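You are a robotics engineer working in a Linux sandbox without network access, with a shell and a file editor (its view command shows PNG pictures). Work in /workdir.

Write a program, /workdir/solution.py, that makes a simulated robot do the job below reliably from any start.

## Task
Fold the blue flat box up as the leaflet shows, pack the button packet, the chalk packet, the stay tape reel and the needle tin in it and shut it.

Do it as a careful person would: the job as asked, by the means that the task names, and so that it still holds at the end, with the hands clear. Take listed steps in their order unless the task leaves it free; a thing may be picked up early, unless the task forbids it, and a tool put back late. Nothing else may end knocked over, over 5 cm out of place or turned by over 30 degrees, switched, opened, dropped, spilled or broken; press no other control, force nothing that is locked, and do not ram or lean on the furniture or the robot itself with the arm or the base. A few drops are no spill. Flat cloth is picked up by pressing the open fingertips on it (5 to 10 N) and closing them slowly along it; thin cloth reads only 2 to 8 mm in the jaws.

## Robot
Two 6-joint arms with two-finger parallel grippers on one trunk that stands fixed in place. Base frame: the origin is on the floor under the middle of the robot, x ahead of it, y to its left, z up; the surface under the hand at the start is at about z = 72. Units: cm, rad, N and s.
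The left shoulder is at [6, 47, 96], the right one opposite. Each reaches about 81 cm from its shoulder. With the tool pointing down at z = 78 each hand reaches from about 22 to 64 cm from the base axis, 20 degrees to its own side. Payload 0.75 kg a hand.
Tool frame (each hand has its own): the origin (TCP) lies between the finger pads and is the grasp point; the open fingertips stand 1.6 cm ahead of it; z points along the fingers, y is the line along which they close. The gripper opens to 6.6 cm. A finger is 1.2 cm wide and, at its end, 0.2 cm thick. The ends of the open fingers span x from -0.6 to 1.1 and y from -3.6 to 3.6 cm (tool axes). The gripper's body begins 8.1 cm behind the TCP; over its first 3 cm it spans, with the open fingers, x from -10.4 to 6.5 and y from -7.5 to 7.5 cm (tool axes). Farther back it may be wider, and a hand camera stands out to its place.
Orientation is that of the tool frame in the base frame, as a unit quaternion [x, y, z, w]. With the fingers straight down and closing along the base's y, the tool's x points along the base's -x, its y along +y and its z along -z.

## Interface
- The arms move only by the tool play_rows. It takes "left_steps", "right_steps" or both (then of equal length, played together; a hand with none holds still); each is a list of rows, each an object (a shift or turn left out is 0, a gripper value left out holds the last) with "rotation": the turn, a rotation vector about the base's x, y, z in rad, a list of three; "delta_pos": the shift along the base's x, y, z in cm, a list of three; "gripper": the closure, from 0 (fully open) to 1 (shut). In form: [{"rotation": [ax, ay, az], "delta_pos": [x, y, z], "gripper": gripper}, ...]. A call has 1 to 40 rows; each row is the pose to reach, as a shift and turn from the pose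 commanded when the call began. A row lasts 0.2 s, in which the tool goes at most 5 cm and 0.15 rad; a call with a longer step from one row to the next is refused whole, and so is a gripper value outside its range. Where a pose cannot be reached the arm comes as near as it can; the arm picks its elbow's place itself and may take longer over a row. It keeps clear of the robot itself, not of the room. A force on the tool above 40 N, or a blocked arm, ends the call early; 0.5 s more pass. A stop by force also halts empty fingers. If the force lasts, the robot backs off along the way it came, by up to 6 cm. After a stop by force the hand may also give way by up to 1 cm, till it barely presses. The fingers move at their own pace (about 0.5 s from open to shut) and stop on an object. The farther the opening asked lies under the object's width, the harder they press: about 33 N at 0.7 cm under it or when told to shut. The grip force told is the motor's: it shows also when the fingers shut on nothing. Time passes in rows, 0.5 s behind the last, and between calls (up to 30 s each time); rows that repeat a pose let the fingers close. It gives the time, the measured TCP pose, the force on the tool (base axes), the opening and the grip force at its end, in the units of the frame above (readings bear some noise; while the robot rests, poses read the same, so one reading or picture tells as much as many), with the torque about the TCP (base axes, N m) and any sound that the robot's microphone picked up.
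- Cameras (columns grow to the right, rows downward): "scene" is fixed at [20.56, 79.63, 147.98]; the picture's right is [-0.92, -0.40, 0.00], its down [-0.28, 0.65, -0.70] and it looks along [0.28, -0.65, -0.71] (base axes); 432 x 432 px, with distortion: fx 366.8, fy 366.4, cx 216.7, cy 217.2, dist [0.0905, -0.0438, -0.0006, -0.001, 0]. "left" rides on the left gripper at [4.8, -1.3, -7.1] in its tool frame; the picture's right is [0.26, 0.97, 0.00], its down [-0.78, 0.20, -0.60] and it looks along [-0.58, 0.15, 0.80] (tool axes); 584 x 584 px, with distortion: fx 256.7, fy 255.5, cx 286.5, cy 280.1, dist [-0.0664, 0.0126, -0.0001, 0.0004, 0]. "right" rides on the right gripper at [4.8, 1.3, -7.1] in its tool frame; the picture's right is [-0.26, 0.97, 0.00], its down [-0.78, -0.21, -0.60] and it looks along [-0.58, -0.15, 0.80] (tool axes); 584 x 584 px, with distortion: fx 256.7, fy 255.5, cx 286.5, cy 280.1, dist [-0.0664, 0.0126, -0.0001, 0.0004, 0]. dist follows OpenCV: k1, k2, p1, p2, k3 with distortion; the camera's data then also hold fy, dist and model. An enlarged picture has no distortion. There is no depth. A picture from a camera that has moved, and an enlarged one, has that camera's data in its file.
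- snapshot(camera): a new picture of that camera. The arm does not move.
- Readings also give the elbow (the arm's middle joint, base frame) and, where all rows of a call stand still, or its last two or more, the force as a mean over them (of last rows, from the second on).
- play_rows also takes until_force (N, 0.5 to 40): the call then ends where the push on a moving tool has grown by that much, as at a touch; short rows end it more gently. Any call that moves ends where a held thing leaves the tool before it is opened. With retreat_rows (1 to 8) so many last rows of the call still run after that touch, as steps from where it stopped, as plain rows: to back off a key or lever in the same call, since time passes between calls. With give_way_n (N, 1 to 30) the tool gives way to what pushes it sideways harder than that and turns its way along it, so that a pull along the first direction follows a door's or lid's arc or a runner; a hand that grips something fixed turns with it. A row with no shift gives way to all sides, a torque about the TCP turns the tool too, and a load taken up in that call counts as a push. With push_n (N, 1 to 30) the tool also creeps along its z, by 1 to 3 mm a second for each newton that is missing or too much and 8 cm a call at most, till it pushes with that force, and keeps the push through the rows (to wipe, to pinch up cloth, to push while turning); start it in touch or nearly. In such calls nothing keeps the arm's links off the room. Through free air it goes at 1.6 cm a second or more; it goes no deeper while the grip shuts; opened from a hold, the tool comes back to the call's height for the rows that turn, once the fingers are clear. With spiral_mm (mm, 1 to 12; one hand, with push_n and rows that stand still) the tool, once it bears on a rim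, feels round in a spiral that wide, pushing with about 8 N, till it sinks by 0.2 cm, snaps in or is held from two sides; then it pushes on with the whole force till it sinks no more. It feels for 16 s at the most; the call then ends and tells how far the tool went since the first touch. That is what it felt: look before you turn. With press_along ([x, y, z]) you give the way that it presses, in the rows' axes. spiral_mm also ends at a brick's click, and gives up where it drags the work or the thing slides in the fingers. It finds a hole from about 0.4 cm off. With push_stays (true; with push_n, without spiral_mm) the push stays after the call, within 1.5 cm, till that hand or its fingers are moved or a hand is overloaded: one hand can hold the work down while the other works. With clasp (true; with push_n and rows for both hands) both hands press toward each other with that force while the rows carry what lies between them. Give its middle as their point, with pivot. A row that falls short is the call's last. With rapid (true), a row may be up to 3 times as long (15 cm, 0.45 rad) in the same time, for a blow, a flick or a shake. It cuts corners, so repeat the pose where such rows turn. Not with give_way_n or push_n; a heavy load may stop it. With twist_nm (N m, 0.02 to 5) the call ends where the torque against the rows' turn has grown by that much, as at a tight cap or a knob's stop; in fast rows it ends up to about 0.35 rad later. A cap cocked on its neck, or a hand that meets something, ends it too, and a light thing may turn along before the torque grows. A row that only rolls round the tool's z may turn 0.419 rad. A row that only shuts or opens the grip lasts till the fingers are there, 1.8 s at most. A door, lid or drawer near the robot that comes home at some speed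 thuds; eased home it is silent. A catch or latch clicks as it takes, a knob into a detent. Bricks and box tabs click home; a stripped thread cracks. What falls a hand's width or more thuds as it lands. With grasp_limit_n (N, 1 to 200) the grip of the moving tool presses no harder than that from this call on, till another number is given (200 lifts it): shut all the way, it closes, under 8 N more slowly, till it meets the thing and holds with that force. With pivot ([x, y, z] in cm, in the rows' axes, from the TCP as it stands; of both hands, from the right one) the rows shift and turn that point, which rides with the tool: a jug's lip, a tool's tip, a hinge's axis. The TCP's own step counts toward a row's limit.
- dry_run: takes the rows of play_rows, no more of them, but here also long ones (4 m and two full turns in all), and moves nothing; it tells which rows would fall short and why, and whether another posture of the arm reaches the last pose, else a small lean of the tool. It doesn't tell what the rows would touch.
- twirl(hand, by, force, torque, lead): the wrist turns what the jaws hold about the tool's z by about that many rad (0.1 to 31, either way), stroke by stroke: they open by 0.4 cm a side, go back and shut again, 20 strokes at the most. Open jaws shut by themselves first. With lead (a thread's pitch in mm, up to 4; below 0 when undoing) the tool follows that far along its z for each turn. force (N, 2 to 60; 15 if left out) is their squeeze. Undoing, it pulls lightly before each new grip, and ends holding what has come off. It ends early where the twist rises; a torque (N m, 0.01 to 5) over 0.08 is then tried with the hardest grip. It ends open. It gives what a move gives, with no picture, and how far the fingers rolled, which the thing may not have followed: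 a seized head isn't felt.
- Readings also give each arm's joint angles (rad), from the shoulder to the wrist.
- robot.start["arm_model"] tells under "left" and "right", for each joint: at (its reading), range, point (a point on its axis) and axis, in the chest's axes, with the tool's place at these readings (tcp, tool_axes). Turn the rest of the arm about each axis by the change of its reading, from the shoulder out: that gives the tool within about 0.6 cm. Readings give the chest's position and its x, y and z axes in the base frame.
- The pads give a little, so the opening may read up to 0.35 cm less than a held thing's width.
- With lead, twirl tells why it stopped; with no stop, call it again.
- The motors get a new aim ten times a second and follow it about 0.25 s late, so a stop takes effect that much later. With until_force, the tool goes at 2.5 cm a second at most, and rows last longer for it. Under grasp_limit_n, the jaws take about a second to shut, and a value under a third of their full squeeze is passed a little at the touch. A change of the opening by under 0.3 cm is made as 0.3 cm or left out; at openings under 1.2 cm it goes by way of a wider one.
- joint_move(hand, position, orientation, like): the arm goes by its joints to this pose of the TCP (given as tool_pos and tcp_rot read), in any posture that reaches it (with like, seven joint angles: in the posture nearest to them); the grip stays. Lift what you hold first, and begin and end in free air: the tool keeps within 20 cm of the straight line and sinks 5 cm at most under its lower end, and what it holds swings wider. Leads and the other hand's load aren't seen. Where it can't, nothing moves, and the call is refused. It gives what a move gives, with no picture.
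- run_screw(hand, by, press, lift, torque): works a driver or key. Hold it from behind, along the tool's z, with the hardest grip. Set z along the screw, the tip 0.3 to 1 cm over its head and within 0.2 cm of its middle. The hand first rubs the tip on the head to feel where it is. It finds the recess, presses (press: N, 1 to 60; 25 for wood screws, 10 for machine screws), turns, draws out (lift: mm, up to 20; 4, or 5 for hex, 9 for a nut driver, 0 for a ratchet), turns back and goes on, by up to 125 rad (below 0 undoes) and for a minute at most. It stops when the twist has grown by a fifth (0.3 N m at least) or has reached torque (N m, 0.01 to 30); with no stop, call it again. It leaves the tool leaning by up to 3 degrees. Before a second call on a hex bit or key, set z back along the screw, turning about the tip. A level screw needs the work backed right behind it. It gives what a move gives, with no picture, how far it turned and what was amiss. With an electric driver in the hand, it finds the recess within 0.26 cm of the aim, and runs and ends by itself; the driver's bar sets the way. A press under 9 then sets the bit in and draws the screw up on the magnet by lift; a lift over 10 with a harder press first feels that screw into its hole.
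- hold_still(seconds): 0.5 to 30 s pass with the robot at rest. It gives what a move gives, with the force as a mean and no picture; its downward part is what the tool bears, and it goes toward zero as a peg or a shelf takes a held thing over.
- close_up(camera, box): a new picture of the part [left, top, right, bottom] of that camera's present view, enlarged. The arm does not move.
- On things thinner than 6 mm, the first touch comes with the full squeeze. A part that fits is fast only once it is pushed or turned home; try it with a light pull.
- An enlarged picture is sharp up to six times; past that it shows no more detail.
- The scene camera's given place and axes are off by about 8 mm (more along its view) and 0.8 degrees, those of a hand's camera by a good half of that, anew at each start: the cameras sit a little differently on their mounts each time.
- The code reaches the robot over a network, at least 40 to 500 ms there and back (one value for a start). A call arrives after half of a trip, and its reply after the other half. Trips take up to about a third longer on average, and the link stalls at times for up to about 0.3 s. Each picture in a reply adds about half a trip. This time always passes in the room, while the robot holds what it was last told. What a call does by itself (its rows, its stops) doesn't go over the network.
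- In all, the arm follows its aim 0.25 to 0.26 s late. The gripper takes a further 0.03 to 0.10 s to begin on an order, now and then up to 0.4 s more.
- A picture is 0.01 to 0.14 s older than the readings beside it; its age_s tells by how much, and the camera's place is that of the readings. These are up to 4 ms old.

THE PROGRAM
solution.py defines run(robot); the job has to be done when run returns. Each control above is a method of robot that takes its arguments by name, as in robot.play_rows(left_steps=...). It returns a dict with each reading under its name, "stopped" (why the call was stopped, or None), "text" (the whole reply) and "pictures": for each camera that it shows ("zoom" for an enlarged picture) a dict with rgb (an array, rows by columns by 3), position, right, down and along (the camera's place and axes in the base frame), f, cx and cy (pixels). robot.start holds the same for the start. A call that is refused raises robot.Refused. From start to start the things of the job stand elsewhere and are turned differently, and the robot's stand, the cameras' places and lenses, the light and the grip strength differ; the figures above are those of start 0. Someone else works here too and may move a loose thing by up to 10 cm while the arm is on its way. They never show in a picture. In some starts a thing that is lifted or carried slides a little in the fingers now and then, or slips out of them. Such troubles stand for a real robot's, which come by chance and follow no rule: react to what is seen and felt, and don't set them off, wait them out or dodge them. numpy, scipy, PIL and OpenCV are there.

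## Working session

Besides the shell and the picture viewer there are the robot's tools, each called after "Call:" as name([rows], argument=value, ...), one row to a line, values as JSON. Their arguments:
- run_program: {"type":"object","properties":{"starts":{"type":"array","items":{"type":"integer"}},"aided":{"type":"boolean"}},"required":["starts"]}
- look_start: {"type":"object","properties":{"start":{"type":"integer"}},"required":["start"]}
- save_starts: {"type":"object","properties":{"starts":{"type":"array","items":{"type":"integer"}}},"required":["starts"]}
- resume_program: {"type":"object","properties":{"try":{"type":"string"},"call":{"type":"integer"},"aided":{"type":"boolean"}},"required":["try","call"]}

Start 0 reads:
clock: 0.0
left_tool_pos: [32.79, 13.24, 98.59]
left_tcp_rot: [0.001, 1.0, 0.007, -0.006]
left_wrist_force: [0.3, 0.2, 0.2]
left_wrist_torque: [-0.01, 0.0, 0.03]
left_grip_width: 6.6
left_grip_force: 0.1
left_joint angles: [0.899, 0.276, 0.0, 1.452, 0.002, 1.433, 0.895]
left_elbow: [14.6, 36.11, 123.3]
right_tool_pos: [35.55, -21.99, 100.73]
right_tcp_rot: [-0.003, 1.0, -0.006, -0.008]
right_wrist_force: [-0.7, 0.0, -0.2]
right_wrist_torque: [0.01, -0.01, 0.02]
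right_grip_width: 6.6
right_grip_force: 0.1
right_joint angles: [0.702, 0.117, 0.0, 1.6, 0.002, 1.445, 0.696]
right_elbow: [13.2, -40.9, 125.11]
chest position: [-0.0, 0.02, 96.0]
chest axes: [[1.0, 0.0004, 0.0], [-0.0004, 1.0, 0.0], [0.0, 0.0, 1.0]]
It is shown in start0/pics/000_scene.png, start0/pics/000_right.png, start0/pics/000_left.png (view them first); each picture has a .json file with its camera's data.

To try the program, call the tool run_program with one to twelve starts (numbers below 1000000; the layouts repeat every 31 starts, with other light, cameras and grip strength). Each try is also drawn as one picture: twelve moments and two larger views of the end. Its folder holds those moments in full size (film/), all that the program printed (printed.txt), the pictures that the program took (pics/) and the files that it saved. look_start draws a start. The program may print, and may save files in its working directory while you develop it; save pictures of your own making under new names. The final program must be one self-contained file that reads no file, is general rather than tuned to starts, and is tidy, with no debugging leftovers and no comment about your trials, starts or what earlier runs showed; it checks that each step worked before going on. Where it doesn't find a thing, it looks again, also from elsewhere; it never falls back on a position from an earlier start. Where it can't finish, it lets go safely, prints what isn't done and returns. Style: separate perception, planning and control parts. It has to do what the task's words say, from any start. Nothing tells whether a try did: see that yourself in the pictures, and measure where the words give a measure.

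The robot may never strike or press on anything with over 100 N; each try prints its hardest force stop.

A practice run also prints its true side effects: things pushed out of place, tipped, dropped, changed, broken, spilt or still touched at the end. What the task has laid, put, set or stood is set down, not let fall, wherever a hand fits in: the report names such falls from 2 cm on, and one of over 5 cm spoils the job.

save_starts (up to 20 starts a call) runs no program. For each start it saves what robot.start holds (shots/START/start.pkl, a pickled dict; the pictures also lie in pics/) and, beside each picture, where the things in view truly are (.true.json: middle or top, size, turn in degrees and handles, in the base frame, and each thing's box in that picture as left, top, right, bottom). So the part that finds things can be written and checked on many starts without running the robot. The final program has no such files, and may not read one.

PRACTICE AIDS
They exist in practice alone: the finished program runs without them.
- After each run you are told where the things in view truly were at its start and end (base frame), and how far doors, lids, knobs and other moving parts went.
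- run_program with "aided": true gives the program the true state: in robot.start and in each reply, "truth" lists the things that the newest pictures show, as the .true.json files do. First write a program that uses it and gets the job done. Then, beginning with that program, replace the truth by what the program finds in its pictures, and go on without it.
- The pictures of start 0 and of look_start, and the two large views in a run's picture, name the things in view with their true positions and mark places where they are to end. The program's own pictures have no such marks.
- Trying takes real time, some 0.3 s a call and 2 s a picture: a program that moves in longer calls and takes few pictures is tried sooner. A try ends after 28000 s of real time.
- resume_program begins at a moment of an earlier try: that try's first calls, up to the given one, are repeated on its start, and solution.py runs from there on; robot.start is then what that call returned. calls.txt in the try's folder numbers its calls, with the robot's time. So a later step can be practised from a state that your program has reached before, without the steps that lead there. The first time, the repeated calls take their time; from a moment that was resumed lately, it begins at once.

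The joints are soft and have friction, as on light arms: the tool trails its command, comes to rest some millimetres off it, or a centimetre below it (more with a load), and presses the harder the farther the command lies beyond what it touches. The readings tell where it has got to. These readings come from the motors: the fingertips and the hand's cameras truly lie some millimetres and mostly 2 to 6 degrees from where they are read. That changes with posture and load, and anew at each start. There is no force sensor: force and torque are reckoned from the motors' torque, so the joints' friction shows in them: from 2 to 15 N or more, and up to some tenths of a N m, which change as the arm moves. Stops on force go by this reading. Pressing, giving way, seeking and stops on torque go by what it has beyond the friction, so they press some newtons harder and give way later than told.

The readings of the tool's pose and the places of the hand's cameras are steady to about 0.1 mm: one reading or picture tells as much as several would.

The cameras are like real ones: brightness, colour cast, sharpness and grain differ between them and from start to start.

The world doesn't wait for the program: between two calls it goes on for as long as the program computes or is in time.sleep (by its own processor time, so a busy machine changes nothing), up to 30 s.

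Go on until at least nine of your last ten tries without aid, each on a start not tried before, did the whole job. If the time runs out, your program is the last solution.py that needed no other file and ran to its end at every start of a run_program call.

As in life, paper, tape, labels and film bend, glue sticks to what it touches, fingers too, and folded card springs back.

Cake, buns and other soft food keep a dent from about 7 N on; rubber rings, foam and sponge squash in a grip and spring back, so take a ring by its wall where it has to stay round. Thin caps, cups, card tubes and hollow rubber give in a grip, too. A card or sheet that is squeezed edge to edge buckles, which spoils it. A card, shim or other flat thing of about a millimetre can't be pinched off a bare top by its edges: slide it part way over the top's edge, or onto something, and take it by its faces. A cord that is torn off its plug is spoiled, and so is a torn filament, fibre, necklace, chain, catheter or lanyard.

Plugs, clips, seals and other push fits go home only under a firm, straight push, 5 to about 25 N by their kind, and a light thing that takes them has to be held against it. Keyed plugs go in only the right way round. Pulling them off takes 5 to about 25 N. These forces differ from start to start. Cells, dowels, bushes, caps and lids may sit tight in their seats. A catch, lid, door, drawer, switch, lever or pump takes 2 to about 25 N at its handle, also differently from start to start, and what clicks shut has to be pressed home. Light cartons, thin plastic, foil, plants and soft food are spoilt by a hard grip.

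```bash
cd /workdir; ls -laR . | head -50; cat start0/pics/*.json; nproc; free -g; python3 -c "import cv2, scipy, numpy; print(cv2.__version__, scipy.__version__, numpy.__version__)"
```

```text
.:
total 16
drwxr-xr-x  4 agent agent 4096 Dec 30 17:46 .
drwxr-xr-x 22 root  root  4096 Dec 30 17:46 ..
drwxr-xr-x  2 agent agent 4096 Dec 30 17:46 pics
drwxr-xr-x  3 agent agent 4096 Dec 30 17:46 start0

./pics:
total 8
drwxr-xr-x 2 agent agent 4096 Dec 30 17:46 .
drwxr-xr-x 4 agent agent 4096 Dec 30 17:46 ..

./start0:
total 12
drwxr-xr-x 3 agent agent 4096 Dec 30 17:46 .
drwxr-xr-x 4 agent agent 4096 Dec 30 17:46 ..
drwxr-xr-x 2 agent agent 4096 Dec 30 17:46 pics

./start0/pics:
total 1252
drwxr-xr-x 2 agent agent   4096 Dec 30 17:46 .
drwxr-xr-x 3 agent agent   4096 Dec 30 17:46 ..
-rw-r--r-- 1 agent agent    273 Jan  1  1970 000_left.json
-rw-r--r-- 1 agent agent 461305 Jan  1  1970 000_left.png
-rw-r--r-- 1 agent agent    278 Jan  1  1970 000_right.json
-rw-r--r-- 1 agent agent 490798 Jan  1  1970 000_right.png
-rw-r--r-- 1 agent agent    275 Jan  1  1970 000_scene.json
-rw-r--r-- 1 agent agent 306682 Jan  1  1970 000_scene.png
{"position": [28.04, 11.84, 105.7], "right": [-0.2541, 0.967, 0.0159], "down": [0.7834, 0.1961, 0.5899], "along": [0.5673, 0.1624, -0.8074], "f": 256.7, "cx": 286.5, "cy": 280.1, "fy": 255.5, "dist": [-0.0664, 0.0126, -0.0001, 0.0004, 0], "model": "radial", "age_s": 0.047}{"position": [30.76, -20.58, 107.82], "right": [0.2512, 0.9677, -0.0178], "down": [0.7859, -0.1933, 0.5874], "along": [0.5649, -0.1616, -0.8092], "f": 256.7, "cx": 286.5, "cy": 280.1, "fy": 255.5, "dist": [-0.0664, 0.0126, -0.0001, 0.0004, 0], "model": "radial", "age_s": 0.024}{"position": [20.56, 79.63, 147.98], "right": [-0.916, -0.4013, 0.0], "down": [-0.2848, 0.6501, -0.7044],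 "along": [0.2827, -0.6452, -0.7098], "f": 366.8, "cx": 216.7, "cy": 217.2, "fy": 366.4, "dist": [0.0905, -0.0438, -0.0006, -0.001, 0], "model": "radial", "age_s": 0.025}2
               total        used        free      shared  buff/cache   available
Mem:               3           0           3           0           0           3
Swap:              0           0           0
4.12.0 1.16.1 2.3.5
```

View /workdir/start0/pics/000_scene.png

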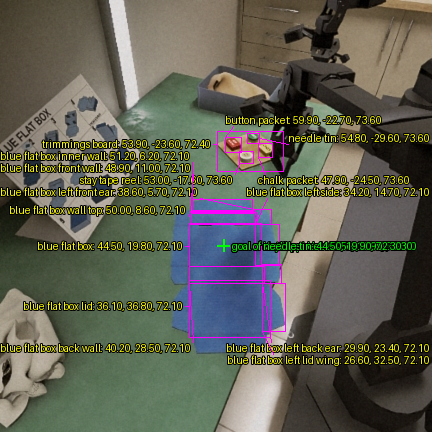

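View /workdir/start0/pics/000_right.png

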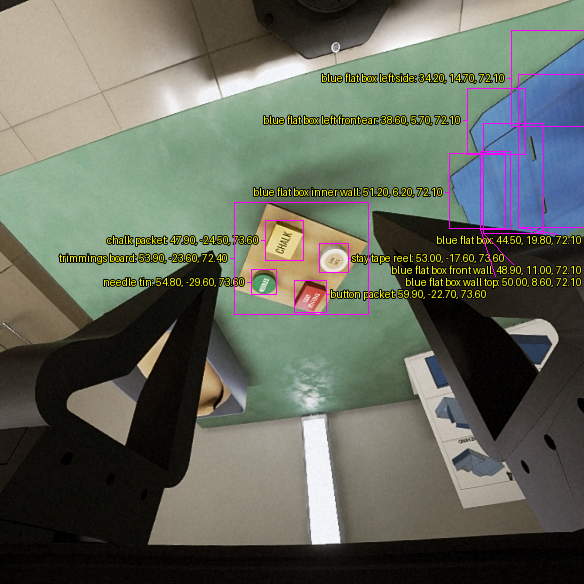

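View /workdir/start0/pics/000_left.png

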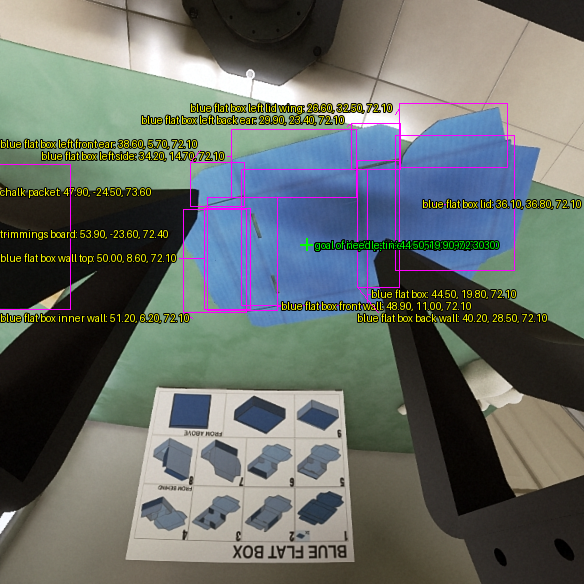

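Call:
save_starts(starts=[0,1,2,3,4,5,6,7,8,9,10,11,12,13,14,15,16,17,18,19])

```text
shots/0: start.pkl, pics/000_scene.true.json, pics/000_right.true.json, pics/000_left.true.json
shots/1: start.pkl, pics/000_scene.true.json, pics/000_right.true.json, pics/000_left.true.json
shots/2: start.pkl, pics/000_scene.true.json, pics/000_right.true.json, pics/000_left.true.json
shots/3: start.pkl, pics/000_scene.true.json, pics/000_right.true.json, pics/000_left.true.json
shots/4: start.pkl, pics/000_scene.true.json, pics/000_right.true.json, pics/000_left.true.json
shots/5: start.pkl, pics/000_scene.true.json, pics/000_right.true.json, pics/000_left.true.json
shots/6: start.pkl, pics/000_scene.true.json, pics/000_right.true.json, pics/000_left.true.json
shots/7: start.pkl, pics/000_scene.true.json, pics/000_right.true.json, pics/000_left.true.json
shots/8: start.pkl, pics/000_scene.true.json, pics/000_right.true.json, pics/000_left.true.json
shots/9: start.pkl, pics/000_scene.true.json, pics/000_right.true.json, pics/000_left.true.json
shots/10: start.pkl, pics/000_scene.true.json, pics/000_right.true.json, pics/000_left.true.json
shots/11: start.pkl, pics/000_scene.true.json, pics/000_right.true.json, pics/000_left.true.json
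shots/12: start.pkl, pics/000_scene.true.json, pics/000_right.true.json, pics/000_left.true.json
shots/13: start.pkl, pics/000_scene.true.json, pics/000_right.true.json, pics/000_left.true.json
shots/14: start.pkl, pics/000_scene.true.json, pics/000_right.true.json, pics/000_left.true.json
shots/15: start.pkl, pics/000_scene.true.json, pics/000_right.true.json, pics/000_left.true.json
shots/16: start.pkl, pics/000_scene.true.json, pics/000_right.true.json, pics/000_left.true.json
shots/17: start.pkl, pics/000_scene.true.json, pics/000_right.true.json, pics/000_left.true.json
shots/18: start.pkl, pics/000_scene.true.json, pics/000_right.true.json, pics/000_left.true.json
shots/19: start.pkl, pics/000_scene.true.json, pics/000_right.true.json, pics/000_left.true.json
```

```bash
cd /workdir; cat > solution.py <<'EOF'
import pickle
def run(robot):
    print({k:v for k,v in robot.start.items() if k not in('pictures',)})
    print([m for m in dir(robot) if not m.startswith('__')])
    r = robot.close_up(camera="left", box=[120,370,360,570])
    print(r['text'])
    print({k:v for k,v in r.items() if k not in('pictures',)})
    print({k:v for k,v in r['pictures']['zoom'].items() if k not in('rgb',)})
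    r = robot.close_up(camera="left", box=[130,380,250,480])
    r = robot.close_up(camera="left", box=[240,380,360,480])
    r = robot.close_up(camera="left", box=[120,460,250,570])
    r = robot.close_up(camera="left", box=[240,460,360,570])
    r = robot.close_up(camera="scene", box=[150,180,320,360])
    r = robot.close_up(camera="scene", box=[0,60,160,220])
EOF
```

```text
(no output)
```

Call:
run_program(starts=[0], aided=true)

```text
start 0: the program ran to its end; ended at 1 s after 7 calls; force stops 0; side effects: none; picture: runs/002_start0/film.png
truly, at the start (base frame, cm): blue flat box middle [44.5, 19.8, 72.1], turned 26.0 degrees; button packet middle [59.9, -22.7, 73.6], turned 144.0 degrees; blue flat box inside top [44.5, 19.9, 72.3], turned 26.0 degrees; chalk packet middle [47.9, -24.5, 73.6], turned 144.0 degrees; stay tape reel middle [53.0, -17.6, 73.6], turned 144.0 degrees; needle tin middle [54.8, -29.6, 73.6], turned 144.0 degrees; blue flat box left side middle [34.2, 14.7, 72.1], turned to 0.0 degrees (shut 90.0, open 0.0); blue flat box left front ear middle [38.6, 5.7, 72.1], turned to -0.0 degrees (shut 90.0, open 0.0); blue flat box left back ear middle [29.9, 23.4, 72.1], turned to 0.0 degrees (shut 90.0, open 0.0); blue flat box front wall middle [48.9, 11.0, 72.1], turned to -0.0 degrees (shut 90.0, open 0.0); blue flat box back wall middle [40.2, 28.5, 72.1], turned to -0.0 degrees (shut 90.0, open 0.0); blue flat box wall top middle [50.0, 8.6, 72.1], turned to -0.0 degrees (shut 90.0, open 0.0); blue flat box inner wall middle [51.2, 6.2, 72.1], turned to -0.0 degrees (shut 90.0, open 0.0); blue flat box left lid wing middle [26.6, 32.5, 72.1], turned to 0.0 degrees (shut 90.0, open 0.0); trimmings board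 middle [53.9, -23.6, 72.4], turned 144.0 degrees; blue flat box lid middle [36.1, 36.8, 72.1], turned to -0.0 degrees (shut 90.0, open 0.0)
truly, at the end (base frame, cm): blue flat box middle [44.5, 19.8, 72.1], turned 26.0 degrees; button packet middle [59.9, -22.7, 73.6], turned 144.0 degrees; blue flat box inside top [44.5, 19.9, 72.3], turned 26.0 degrees; chalk packet middle [47.9, -24.5, 73.6], turned 144.0 degrees; stay tape reel middle [53.0, -17.6, 73.6], turned 144.0 degrees; needle tin middle [54.8, -29.6, 73.6], turned 144.0 degrees; blue flat box left side middle [34.2, 14.7, 72.1], turned to 0.0 degrees (shut 90.0, open 0.0); blue flat box left front ear middle [38.6, 5.7, 72.1], turned to -0.0 degrees (shut 90.0, open 0.0); blue flat box left back ear middle [29.9, 23.4, 72.1], turned to 0.0 degrees (shut 90.0, open 0.0); blue flat box front wall middle [48.9, 11.0, 72.1], turned to -0.0 degrees (shut 90.0, open 0.0); blue flat box back wall middle [40.2, 28.5, 72.1], turned to -0.0 degrees (shut 90.0, open 0.0); blue flat box wall top middle [50.0, 8.6, 72.1], turned to -0.0 degrees (shut 90.0, open 0.0); blue flat box inner wall middle [51.2, 6.2, 72.1], turned to -0.0 degrees (shut 90.0, open 0.0); blue flat box left lid wing middle [26.6, 32.5, 72.1], turned to 0.0 degrees (shut 90.0, open 0.0); trimmings board middle [53.9, -23.6, 72.4], turned 144.0 degrees; blue flat box lid middle [36.1, 36.8, 72.1], turned to -0.0 degrees (shut 90.0, open 0.0)
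truly, parts that move: blue flat box left side turns from 90 (shut) to 0 (open) degrees: 0 at the start, 0 to 0 on the way, 0 at the end; blue flat box left front ear turns from 90 (shut) to 0 (open) degrees: -0 at the start, -0 to -0 on the way, -0 at the end; blue flat box left back ear turns from 90 (shut) to 0 (open) degrees: 0 at the start, 0 to 0 on the way, 0 at the end; blue flat box front wall turns from 90 (shut) to 0 (open) degrees: -0 at the start, -0 to -0 on the way, -0 at the end; blue flat box back wall turns from 90 (shut) to 0 (open) degrees: -0 at the start, -0 to -0 on the way, -0 at the end; blue flat box wall top turns from 90 (shut) to 0 (open) degrees: -0 at the start, -0 to -0 on the way, -0 at the end; blue flat box inner wall turns from 90 (shut) to 0 (open) degrees: -0 at the start, -0 to -0 on the way, -0 at the end; blue flat box left lid wing turns from 90 (shut) to 0 (open) degrees: 0 at the start, 0 to 0 on the way, 0 at the end
ntre': [47.9, -24.5, 73.6], 'size': [4.8, 4.2, 1.7], 'yaw': 144.0, 'tilt': 0, 'foot_top_z': [72.8, 74.5]}, {'name': 'stay tape reel', 'centre': [53.0, -17.6, 73.6], 'size': [4.4, 4.4, 1.7], 'yaw': 144.0, 'tilt': 0, 'foot_top_z': [72.8, 74.5]}, {'name': 'needle tin', 'centre': [54.8, -29.6, 73.6], 'size': [4.1, 4.1, 1.7], 'yaw': 144.0, 'tilt': 0, 'foot_top_z': [72.8, 74.5]}, {'name': 'blue flat box left side', 'centre': [34.2, 14.7, 72.1], 'moves': 'turns', 'axis': [-0.44, 0.9, 0.0], 'pivot': [36.3, 15.7, 72.1], 'now': 0.0, 'shut_open': [90.0, 0.0]}, {'name': 'blue flat box left front ear', 'centre': [38.6, 5.7, 72.1], 'handles': [[40.5, 4.1, 72.1]], 'moves': 'turns', 'axis': [-0.9, -0.44, 0.0], 'pivot': [37.3, 8.3, 72.1], 'now': -0.0, 'shut_open': [90.0, 0.0]}, {'name': 'blue flat box left back ear', 'centre': [29.9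, 23.4, 72.1], 'handles': [[29.9, 25.6, 72.1]], 'moves': 'turns', 'axis': [0.9, 0.44, 0.0], 'pivot': [31.0, 21.0, 72.1], 'now': 0.0, 'shut_open': [90.0, 0.0]}, {'name': 'blue flat box front wall', 'centre': [48.9, 11.0, 72.1], 'moves': 'turns', 'axis': [-0.9, -0.44, 0.0], 'pivot': [47.8, 13.1, 72.1], 'now': -0.0, 'shut_open': [90.0, 0.0]}, {'name': 'blue flat box back wall', 'centre': [40.2, 28.5, 72.1], 'moves': 'turns', 'axis': [0.9, 0.44, 0.0], 'pivot': [41.3, 26.4, 72.1], 'now': -0.0, 'shut_open': [90.0, 0.0]}, {'name': 'blue flat box wall top', 'centre': [50.0, 8.6, 72.1], 'moves': 'turns', 'axis': [-0.9, -0.44, 0.0], 'pivot': [49.9, 8.9, 72.1], 'now': -0.0, 'shut_open': [90.0, 0.0]}, {'name': 'blue flat box inner wall', 'centre': [51.2, 6.2, 72.1], 'handles': [[51.9, 4.9, 72.1]], 'moves': 'turns', 'axis': [-0.9, -0.44, 0.0], 'pivot': [50.2, 8.3, 72.1], 'now': -0.0, 'shut_open': [90.0, 0.0]}, {'name': 'blue flat box left lid wing', 'centre': [26.6, 32.5, 72.1], 'handles': [[24.9, 32.8, 72.1]], 'moves': 'turns', 'axis': [-0.44, 0.9, 0.0], 'pivot': [28.3, 33.0, 72.1], 'now': 0.0, 'shut_open': [90.0, 0.0]}, {'name': 'trimmings board', 'centre': [53.9, -23.6, 72.4], 'size': [17.0, 17.0, 0.8], 'yaw': 144.0, 'tilt': 0, 'foot_top_z': [72.0, 72.8]}, {'name': 'blue flat box lid', 'centre': [36.1, 36.8, 72.1], 'moves': 'turns', 'axis': [0.9, 0.44, 0.0], 'pivot': [39.2, 30.6, 72.1], 'now': -0.0, 'shut_open': [90.0, 0.0]}]}
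{'position': array([ 28.05,  11.83, 105.7 ]), 'right': array([-0.2538,  0.9671,  0.0159]), 'down': array([0.7834, 0.1958, 0.5899]), 'along': array([ 0.5673,  0.1622, -0.8074]), 'f': 573.8, 'cx': 406.8, 'cy': -165.6, 'age_s': 0.017}
```

```bash
cd /workdir; find runs -type f | head -50; cat runs/002_start0/printed.txt | cut -c1-3000; python3 -c "
from PIL import Image
import glob
for f in sorted(glob.glob('runs/002_start0/pics/*.png')): print(f, Image.open(f).size)"; pip list 2>/dev/null
```

```text
runs/002_start0/film/01_0s.png
runs/002_start0/film/06_1s.png
runs/002_start0/film/03_0s.png
runs/002_start0/film/08_1s.png
runs/002_start0/film/11_1s.png
runs/002_start0/film/02_0s.png
runs/002_start0/film/00_0s.png
runs/002_start0/film/04_0s.png
runs/002_start0/film/07_1s.png
runs/002_start0/film/10_1s.png
runs/002_start0/film/05_0s.png
runs/002_start0/film/09_1s.png
runs/002_start0/calls.txt
runs/002_start0/solution.py
runs/002_start0/printed.txt
runs/002_start0/pics/007_zoom.json
runs/002_start0/pics/004_zoom.png
runs/002_start0/pics/000_scene.png
runs/002_start0/pics/003_zoom.json
runs/002_start0/pics/005_zoom.png
runs/002_start0/pics/000_left.json
runs/002_start0/pics/000_left.png
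runs/002_start0/pics/002_zoom.json
runs/002_start0/pics/000_scene.json
runs/002_start0/pics/007_zoom.png
runs/002_start0/pics/000_right.png
runs/002_start0/pics/001_zoom.png
runs/002_start0/pics/001_zoom.json
runs/002_start0/pics/006_zoom.json
runs/002_start0/pics/006_zoom.png
runs/002_start0/pics/004_zoom.json
runs/002_start0/pics/003_zoom.png
runs/002_start0/pics/002_zoom.png
runs/002_start0/pics/005_zoom.json
runs/002_start0/pics/000_right.json
runs/002_start0/film.png
{'stopped': None, 'text': 'clock: 0.0\nleft_tool_pos: [32.79, 13.24, 98.59]\nleft_tcp_rot: [0.001, 1.0, 0.007, -0.006]\nleft_wrist_force: [0.3, 0.2, 0.2]\nleft_wrist_torque: [-0.01, 0.0, 0.03]\nleft_grip_width: 6.6\nleft_grip_force: 0.1\nleft_joint angles: [0.899, 0.276, 0.0, 1.452, 0.002, 1.433, 0.895]\nleft_elbow: [14.6, 36.11, 123.3]\nright_tool_pos: [35.55, -21.99, 100.73]\nright_tcp_rot: [-0.003, 1.0, -0.006, -0.008]\nright_wrist_force: [-0.7, 0.0, -0.2]\nright_wrist_torque: [0.01, -0.01, 0.02]\nright_grip_width: 6.6\nright_grip_force: 0.1\nright_joint angles: [0.702, 0.117, 0.0, 1.6, 0.002, 1.445, 0.696]\nright_elbow: [13.2, -40.9, 125.11]\nchest position: [-0.0, 0.02, 96.0]\nchest axes: [[1.0, 0.0004, 0.0], [-0.0004, 1.0, 0.0], [0.0, 0.0, 1.0]]', 'clock': 0.0, 'left_tool_pos': [32.79, 13.24, 98.59], 'left_tcp_rot': [0.001, 1.0, 0.007, -0.006], 'left_wrist_force': [0.3, 0.2, 0.2], 'left_wrist_torque': [-0.01, 0.0, 0.03], 'left_grip_width': 6.6, 'left_grip_force': 0.1, 'left_joint angles': [0.899, 0.276, 0.0, 1.452, 0.002, 1.433, 0.895], 'left_elbow': [14.6, 36.11, 123.3], 'right_tool_pos': [35.55, -21.99, 100.73], 'right_tcp_rot': [-0.003, 1.0, -0.006, -0.008], 'right_wrist_force': [-0.7, 0.0, -0.2], 'right_wrist_torque': [0.01, -0.01, 0.02], 'right_grip_width': 6.6, 'right_grip_force': 0.1, 'right_joint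 angles': [0.702, 0.117, 0.0, 1.6, 0.002, 1.445, 0.696], 'right_elbow': [13.2, -40.9, 125.11], 'chest position': [-0.0, 0.02, 96.0], 'chest axes': [[1.0, 0.0004, 0.0], [-0.0004, 1.0, 0.0], [0.0, 0.0, 1.0]], 'truth': [{'name': 'blue flat box', 'centre': [44.5, 19.8, 72.1], 'size': [18.3, 14.8, 0.3], 'yaw': 26.0, 'tilt': 0, 'foot_top_z': [72.0, 72.3]}, {'name': 'button packet', 'centre': [59.9, -22.7, 73.6], 'size': [5.2, 3.8, 1.7], 'yaw': 144.0, 'tilt': 0, 'foot_top_z': [72.8, 74.5]}, {'name': 'blue flat box inside', 'top': [44.5, 19.9, 72.3], 'size': [15.6, 11.1], 'yaw': 26.0}, {'name': 'chalk packet', 'centre': [47.9, -24.5, 73.6], 'size': [4.8, 4.2, 1.7], 'yaw': 144.0, 'tilt': 0, 'foot_top_z': [72.8, 74.5]}, {'name': 'stay tape reel', 'centre': [53.0, -17.6, 73.6], 'size': [4.4, 4.4, 1.7], 'yaw': 144.0, 'tilt': 0, 'foot_top_z': [72.8, 74.5]}, {'name': 'needle tin', 'centre': [54.8, -29.6, 73.6], 'size': [4.1, 4.1, 1.7], 'yaw': 144.0, 'tilt': 0, 'foot_top_z': [72.8, 74.5]}, {'name': 'blue flat box left side', 'centre': [34.2, 14.7, 72.1], 'moves': 'turns', 'axis': [-0.44, 0.9, 0.0], 'pivot': [36.3, 15.7, 72.1], 'now': 0.0, 'shut_open': [90.0, 0.0]}, {'name': 'blue flat box left front ear', 'centre': [38.6, 5.7, 72.1], 'handles': [[40.5, 4.1, 72.1]], 'moves': 'turns', 'axis': [-0.9, -0.44, 0.0], 'pivot': [37.3, 8.3, 72.1], 'now': -0.0, 'shut_open': [90.0, 0.0]}, {'name': 'blue flat box left back ear', 'centre': [29.9, 23.4, 72.1], 'handles': [[29.9, 25.6, 72.1]], 'moves': 'turns', 'axis': [0.9, 0.44, 0.0], 'pivot': [31.0, 21.0, 72.1], 'now': 0.0, 'shut_open': [90.0, 0.0]}, {'name': 'blue flat box front wall', 'centre': [48.9, 11.0, 72.1], 'm
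['Refused', '_answer', '_n', 'start']
2.24 times; it has an f, cx and cy of its own
{'stopped': None, 'text': '2.24 times; it has an f, cx and cy of its own', '2.24 times; it has an f, cx and cy of its own': '', 'truth': [{'name': 'blue flat box', 'centre': [44.5, 19.8, 72.1], 'size': [18.3, 14.8, 0.3], 'yaw': 26.0, 'tilt': 0, 'foot_top_z': [72.0, 72.3]}, {'name': 'button packet', 'centre': [59.9, -22.7, 73.6], 'size': [5.2, 3.8, 1.7], 'yaw': 144.0, 'tilt': 0, 'foot_top_z': [72.8, 74.5]}, {'name': 'blue flat box inside', 'top': [44.5, 19.9, 72.3], 'size': [15.6, 11.1], 'yaw': 26.0}, {'name': 'chalk packet', 'centre': [47.9, -24.5, 73.6], 'size': [4.8, 4.2, 1.7], 'yaw': 144.0, 'tilt': 0, 'foot_top_z': [72.8, 74.5]}, {'name': 'stay tape reel', 'centre': [53.0, -17.6, 73.6], 'size': [4.4, 4.4, 1.7], 'yaw': 144.0, 'tilt': 0, 'foot_top_z': [72.8, 74.5]}, {'name': 'needle tin', 'centre': [54.8, -29.6, 73.6], 'size': [4.1, 4.1, 1.7], 'yaw': 144.0, 'tilt': 0, 'foot_top_z': [72.8, 74.5]}, {'name': 'blue flat box left side', 'centre': [34.2, 14.7, 72.1], 'moves': 'turns', 'axis': [-0.44, 0.9, 0.0], 'pivot': [36.3, 15.7, 72.1], 'now': 0.0, 'shut_open': [90.0, 0.0]}, {'name': 'blue flat box left front ear', 'centre': [38.6, 5.7, 72.1], 'handles': [[40.5, 4.1, 72.1]], 'moves': 'turns', 'axis': [-0.9, -0.44, 0.0], 'pivot': [37.3, 8.3, 72.1], 'now': -0.0, 'shut_open': [90.0, 0.0]}, {'name': 'blue flat box left back ear', 'centre': [29.9, 23.4, 72.1], 'handles': [[29.9, 25.6, 72.1]], 'moves': 'turns', 'axis': [0.9, 0.44, 0.0], 'pivot': [31.0, 21.0, 72.1], 'now': 0.0, 'shut_open': [90.0, 0.0]}, {'name': 'blue flat box front wall', 'centre': [48.9, 11.0, 72.1], 'moves': 'turns', 'axis': [-0.9, -0.44, 0.0], 'pivot': [47.8, 13.1, 72.1], 'now': -0.0, 'shut_open': [90.0, 0.0]}, {'name': 'blue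 flat box back wall', 'centre': [40.2, 28.5, 72.1], 'moves': 'turns', 'axis': [0.9, 0.44, 0.0], 'pivot': [41.3, 26.4, 72.1], 'now': -0.0, 'shut_open': [90.0, 0.0]}, {'name': 'blue flat box wall top', 'centre': [50.0, 8.6, 72.1], 'moves': 'turns', 'axis': [-0.9, -0.44, 0.0], 'pivot': [49.9, 8.9, 72.1], 'now': -0.0, 'shut_open': [90.0, 0.0]}, {'name': 'blue flat box inner wall', 'centre': [51.2, 6.2, 72.1], 'handles': [[51.9, 4.9, 72.1]], 'moves': 'turns', 'axis': [-0.9, -0.44, 0.0], 'pivot': [50.2, 8.3, 72.1], 'now': -0.0, 'shut_open': [90.0, 0.0]}, {'name': 'blue flat box left lid wing', 'centre': [26.6, 32.5, 72.1], 'handles': [[24.9, 32.8, 72.1]], 'moves': 'turns', 'axis': [-0.44, 0.9, 0.0], 'pivot': [28.3, 33.0, 72.1], 'now': 0.0, 'shut_open': [90.0, 0.0]}, {'name': 'trimmings board', 'centre': [53.9, -23.6, 72.4], 'size': [17.0, 17.0, 0.8], 'yaw': 144.0, 'tilt': 0, 'foot_top_z': [72.0, 72.8]}, {'name': 'blue flat box lid', 'centre': [36.1, 36.8, 72.1], 'moves': 'turns', 'axis': [0.9, 0.44, 0.0], 'pivot': [39.2, 30.6, 72.1], 'now': -0.0, 'shut_open': [90.0, 0.0]}]}
{'position': array([ 28.05,  11.83, 105.7 ]), 'right': array([-0.2538,  0.9671,  0.0159]), 'down': array([0.7834, 0.1958, 0.5899]), 'along': array([ 0.5673,  0.1622, -0.8074]), 'f': 573.8, 'cx': 406.8, 'cy': -165.6, 'age_s': 0.017}
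runs/002_start0/pics/000_left.png (584, 584)
runs/002_start0/pics/000_right.png (584, 584)
runs/002_start0/pics/000_scene.png (432, 432)
runs/002_start0/pics/001_zoom.png (584, 584)
runs/002_start0/pics/002_zoom.png (584, 584)
runs/002_start0/pics/003_zoom.png (584, 584)
runs/002_start0/pics/004_zoom.png (584, 584)
runs/002_start0/pics/005_zoom.png (584, 584)
runs/002_start0/pics/006_zoom.png (432, 432)
runs/002_start0/pics/007_zoom.png (432, 432)
```

```bash
cd /workdir; mkdir -p tmp; python3 -c "
from PIL import Image
d='runs/002_start0/pics/'
ims=[Image.open(d+'00%d_zoom.png'%i).rotate(180) for i in (5,4,3,2)]
W=Image.new('RGB',(1168,1168))
for i,im in enumerate(ims): W.paste(im,((i%2)*584,(i//2)*584))
W.save('tmp/leaf.png')
Image.open(d+'001_zoom.png').rotate(180).resize((1000,1000),Image.LANCZOS).save('tmp/leaf1.png')
"
```

```text
(no output)
```

View /workdir/tmp/leaf.png

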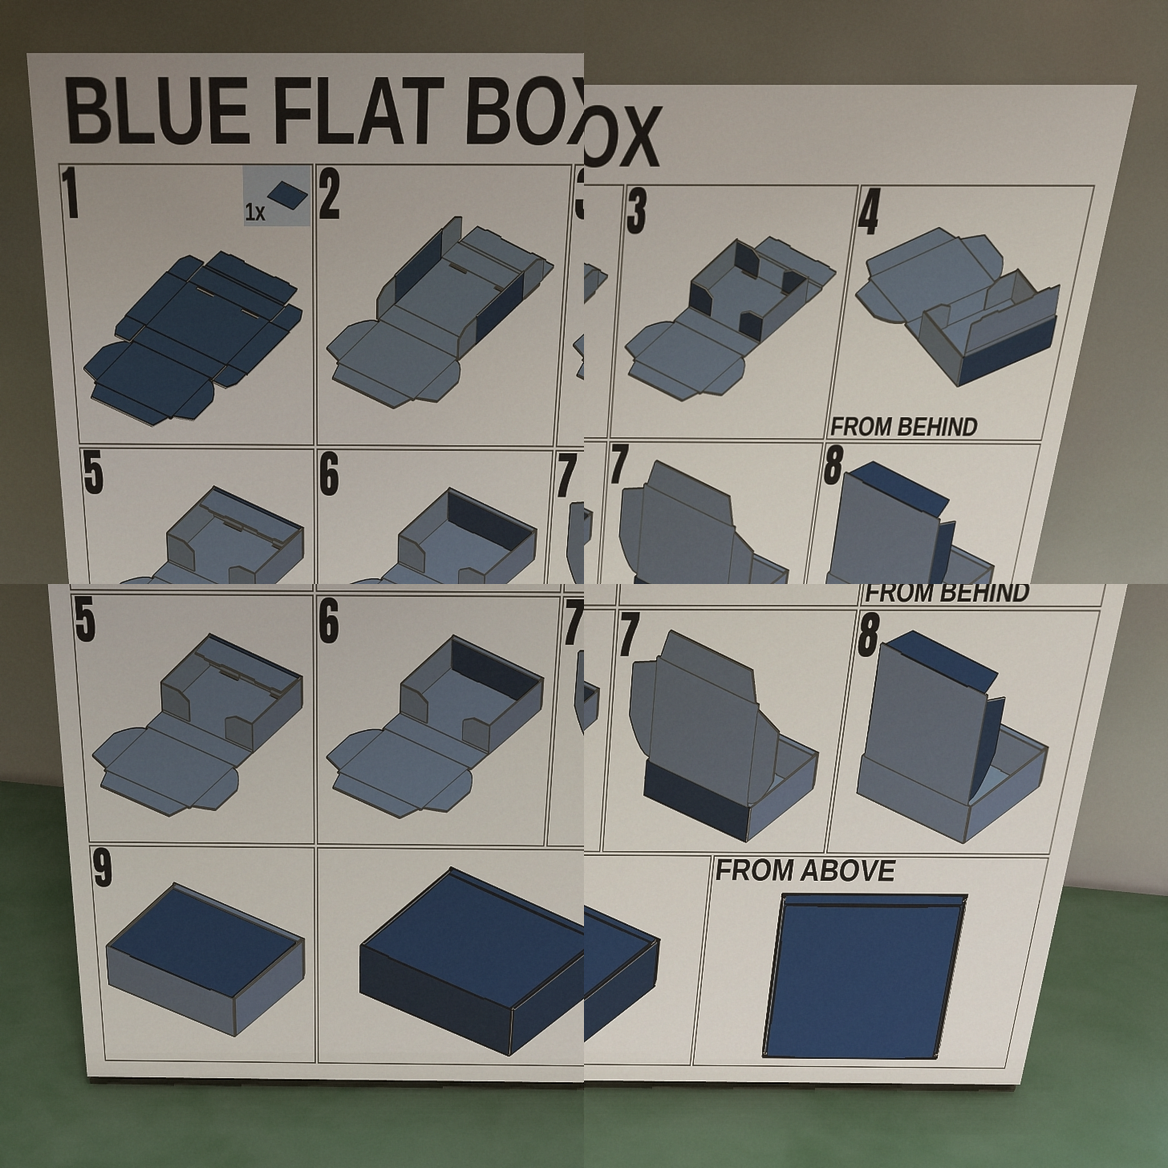

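View /workdir/runs/002_start0/film.png

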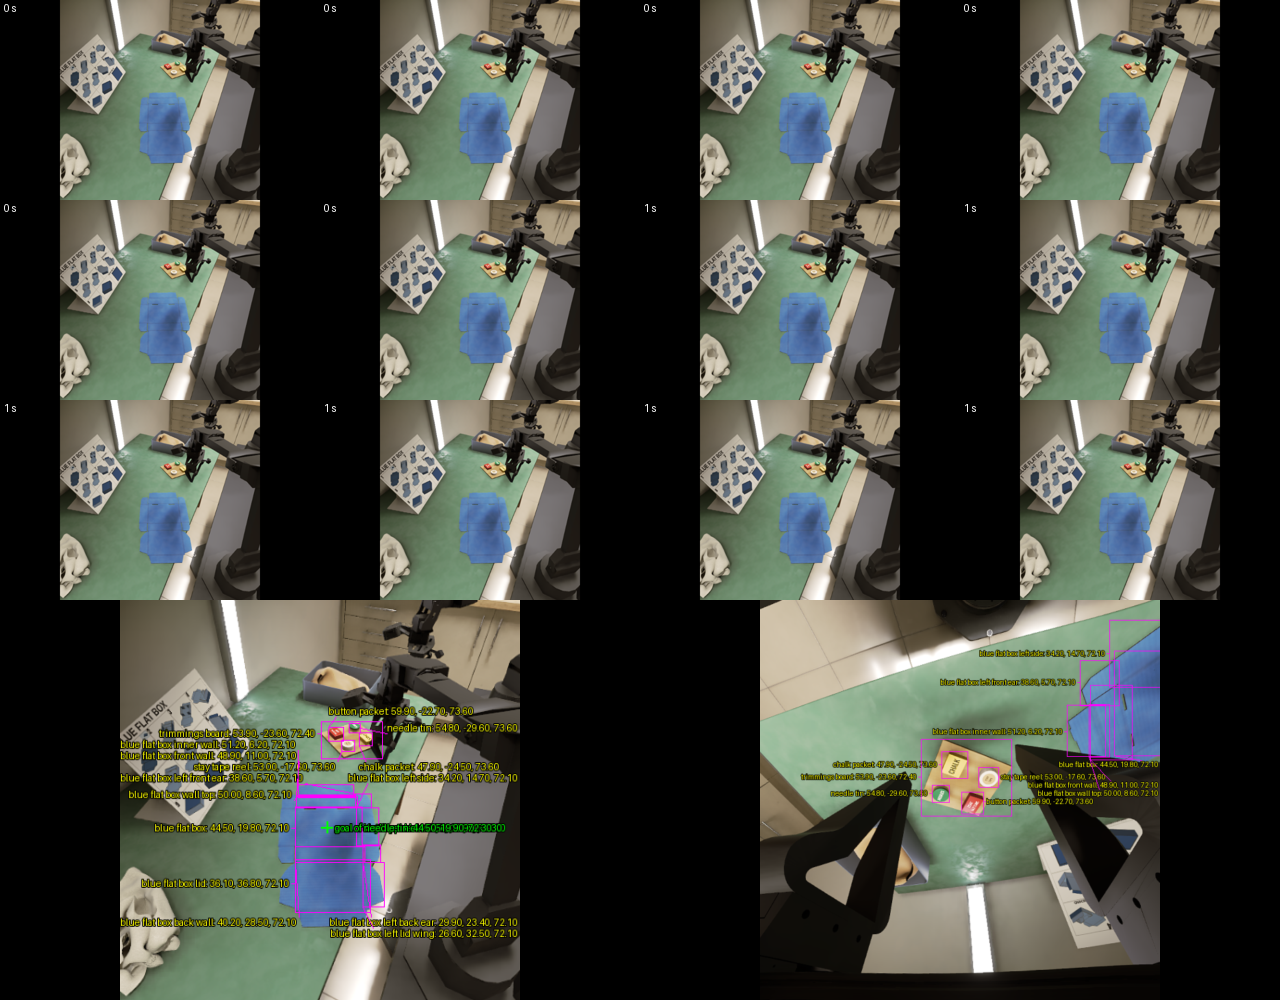

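```bash
cd /workdir; python3 -c "
import pickle
from PIL import Image
W=Image.new('RGB',(432*4,432*3))
for s in range(20):
    d=pickle.load(open(f'shots/{s}/start.pkl','rb'))
    if s<12: W.paste(Image.fromarray(d['pictures']['scene']['rgb']),((s%4)*432,(s//4)*432))
W.save('tmp/scenes.png')
print(d.keys()); print(d['pictures']['scene'].keys())
import json
for s in range(20):
    T={}
    for c in ('scene','left','right'):
        j=json.load(open(f'shots/{s}/pics/000_{c}.true.json'))
        if s==0 and c=='scene': print(str(j)[:600])
        L=j if isinstance(j,list) else j.get('things',j)
        for t in L: T[t['name']]=t
    d=pickle.load(open(f'shots/{s}/start.pkl','rb'))
    print(s,[ (n,T[n]['centre'],T[n]['size'],T[n]['yaw']) for n in ('blue flat box','trimmings board') if n in T], d['pictures']['scene']['position'], len(T))
"; cat shots/0/pics/000_left.true.json | head -c 300
```

```text
dict_keys(['stopped', 'text', 'clock', 'left_tool_pos', 'left_tcp_rot', 'left_wrist_force', 'left_wrist_torque', 'left_grip_width', 'left_grip_force', 'left_joint angles', 'left_elbow', 'right_tool_pos', 'right_tcp_rot', 'right_wrist_force', 'right_wrist_torque', 'right_grip_width', 'right_grip_force', 'right_joint angles', 'right_elbow', 'chest position', 'chest axes', 'pictures', 'arm_model'])
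dict_keys(['position', 'right', 'down', 'along', 'f', 'cx', 'cy', 'fy', 'dist', 'model', 'age_s', 'rgb'])
{'time_s': 0.0, 'things': [{'name': 'blue flat box', 'centre': [44.5, 19.8, 72.1], 'size': [18.3, 14.8, 0.3], 'yaw': 26.0, 'tilt': 0, 'foot_top_z': [72.0, 72.3], 'box': [189, 223, 261, 266]}, {'name': 'button packet', 'centre': [59.9, -22.7, 73.6], 'size': [5.2, 3.8, 1.7], 'yaw': 144.0, 'tilt': 0, 'foot_top_z': [72.8, 74.5], 'box': [225, 137, 241, 152]}, {'name': 'blue flat box inside', 'top': [44.5, 19.9, 72.3], 'size': [15.6, 11.1], 'yaw': 26.0}, {'name': 'chalk packet', 'centre': [47.9, -24.5, 73.6], 'size': [4.8, 4.2, 1.7], 'yaw': 144.0, 'tilt': 0, 'foot_top_z': [72.8, 74.5], 'box': [258, 
0 [('blue flat box', [44.5, 19.8, 72.1], [18.3, 14.8, 0.3], 26.0), ('trimmings board', [53.9, -23.6, 72.4], [17.0, 17.0, 0.8], 144.0)] [ 20.56  79.63 147.98] 16
1 [('blue flat box', [29.0, 11.5, 72.1], [18.3, 14.8, 0.3], -90.0)] [ 31.75  64.14 141.2 ] 16
2 [('blue flat box', [41.7, 26.8, 72.1], [18.3, 14.8, 0.3], -20.0), ('trimmings board', [37.1, -12.1, 72.4], [17.0, 17.0, 0.8], -166.0)] [ -1.35 120.2  159.17] 16
3 [('blue flat box', [40.1, 34.4, 72.1], [18.3, 14.8, 0.3], 31.0), ('trimmings board', [40.0, -8.7, 72.4], [17.0, 17.0, 0.8], -127.0)] [  8.75  95.5  141.1 ] 16
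4 [('blue flat box', [34.9, 21.0, 72.1], [18.3, 14.8, 0.3], 29.0), ('trimmings board', [32.2, -10.4, 72.4], [17.0, 17.0, 0.8], -75.0)] [ 17.05  90.73 137.41] 16
5 [('blue flat box', [42.1, 18.7, 72.1], [18.3, 14.8, 0.3], -25.0), ('trimmings board', [40.1, -23.7, 72.4], [17.0, 17.0, 0.8], -119.0)] [-16.14 -36.38 135.31] 16
6 [('blue flat box', [49.8, 35.4, 72.1], [18.3, 14.8, 0.3], 25.0), ('trimmings board', [44.6, -0.4, 72.4], [17.0, 17.0, 0.8], -64.0)] [  9.07 -53.03 182.28] 16
7 [('blue flat box', [35.7, 26.9, 72.1], [18.3, 14.8, 0.3], -66.0), ('trimmings board', [35.6, -16.4, 72.4], [17.0, 17.0, 0.8], -164.0)] [  8.43  83.36 134.83] 16
8 [('blue flat box', [31.6, 27.9, 72.1], [18.3, 14.8, 0.3], -14.0), ('trimmings board', [39.8, 0.6, 72.4], [17.0, 17.0, 0.8], 98.0)] [ 21.4   81.49 150.45] 16
9 [('blue flat box', [50.0, 28.4, 72.1], [18.3, 14.8, 0.3], 4.0), ('trimmings board', [45.4, -5.5, 72.4], [17.0, 17.0, 0.8], 4.0)] [ -6.72  82.23 132.57] 16
10 [('blue flat box', [35.7, 34.3, 72.1], [18.3, 14.8, 0.3], -107.0), ('trimmings board', [36.9, 2.3, 72.4], [17.0, 17.0, 0.8], 104.0)] [ 33.    94.71 135.12] 16
11 [('blue flat box', [39.1, 25.9, 72.1], [18.3, 14.8, 0.3], 14.0)] [ 25.81  96.14 133.23] 16
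12 [('blue flat box', [27.1, 32.9, 72.1], [18.3, 14.8, 0.3], -71.0), ('trimmings board', [30.3, 3.6, 72.4], [17.0, 17.0, 0.8], -101.0)] [ 28.82  11.4  173.87] 16
13 [('blue flat box', [32.7, 22.6, 72.1], [18.3, 14.8, 0.3], -115.0), ('trimmings board', [36.6, -11.8, 72.4], [17.0, 17.0, 0.8], 154.0)] [ 25.43  73.56 146.08] 16
14 [('blue flat box', [28.9, 27.0, 72.1], [18.3, 14.8, 0.3], -19.0), ('trimmings board', [35.2, -4.3, 72.4], [17.0, 17.0, 0.8], -177.0)] [ 23.    82.82 152.71] 16
15 [('blue flat box', [39.3, 12.4, 72.1], [18.3, 14.8, 0.3], -16.0), ('trimmings board', [37.4, -20.1, 72.4], [17.0, 17.0, 0.8], 172.0)] [ 25.66  74.47 139.75] 16
16 [('blue flat box', [37.5, 11.4, 72.1], [18.3, 14.8, 0.3], -20.0), ('trimmings board', [36.1, -21.6, 72.4], [17.0, 17.0, 0.8], 87.0)] [ 10.74 136.28 182.86] 16
17 [('blue flat box', [41.4, 20.6, 72.1], [18.3, 14.8, 0.3], -23.0), ('trimmings board', [45.1, -11.4, 72.4], [17.0, 17.0, 0.8], -93.0)] [ -3.67  72.11 132.82] 16
18 [('blue flat box', [51.3, 21.5, 72.1], [18.3, 14.8, 0.3], 12.0), ('trimmings board', [53.4, -10.5, 72.4], [17.0, 17.0, 0.8], 149.0)] [-15.   -77.62 202.57] 16
19 [('blue flat box', [36.4, 19.9, 72.1], [18.3, 14.8, 0.3], -59.0)] [ 12.71  76.16 144.34] 16
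{"time_s": 0.0, "things": [{"name": "blue flat box", "centre": [44.5, 19.8, 72.1], "size": [18.3, 14.8, 0.3], "yaw": 26.0, "tilt": 0, "foot_top_z": [72.0, 72.3], "box": [241, 169, 367, 305]}, {"name": "button packet", "centre": [59.9, -22.7, 73.6], "size": [5.2, 3.8, 1.7], "yaw": 144.0, "tilt": 0, "
```

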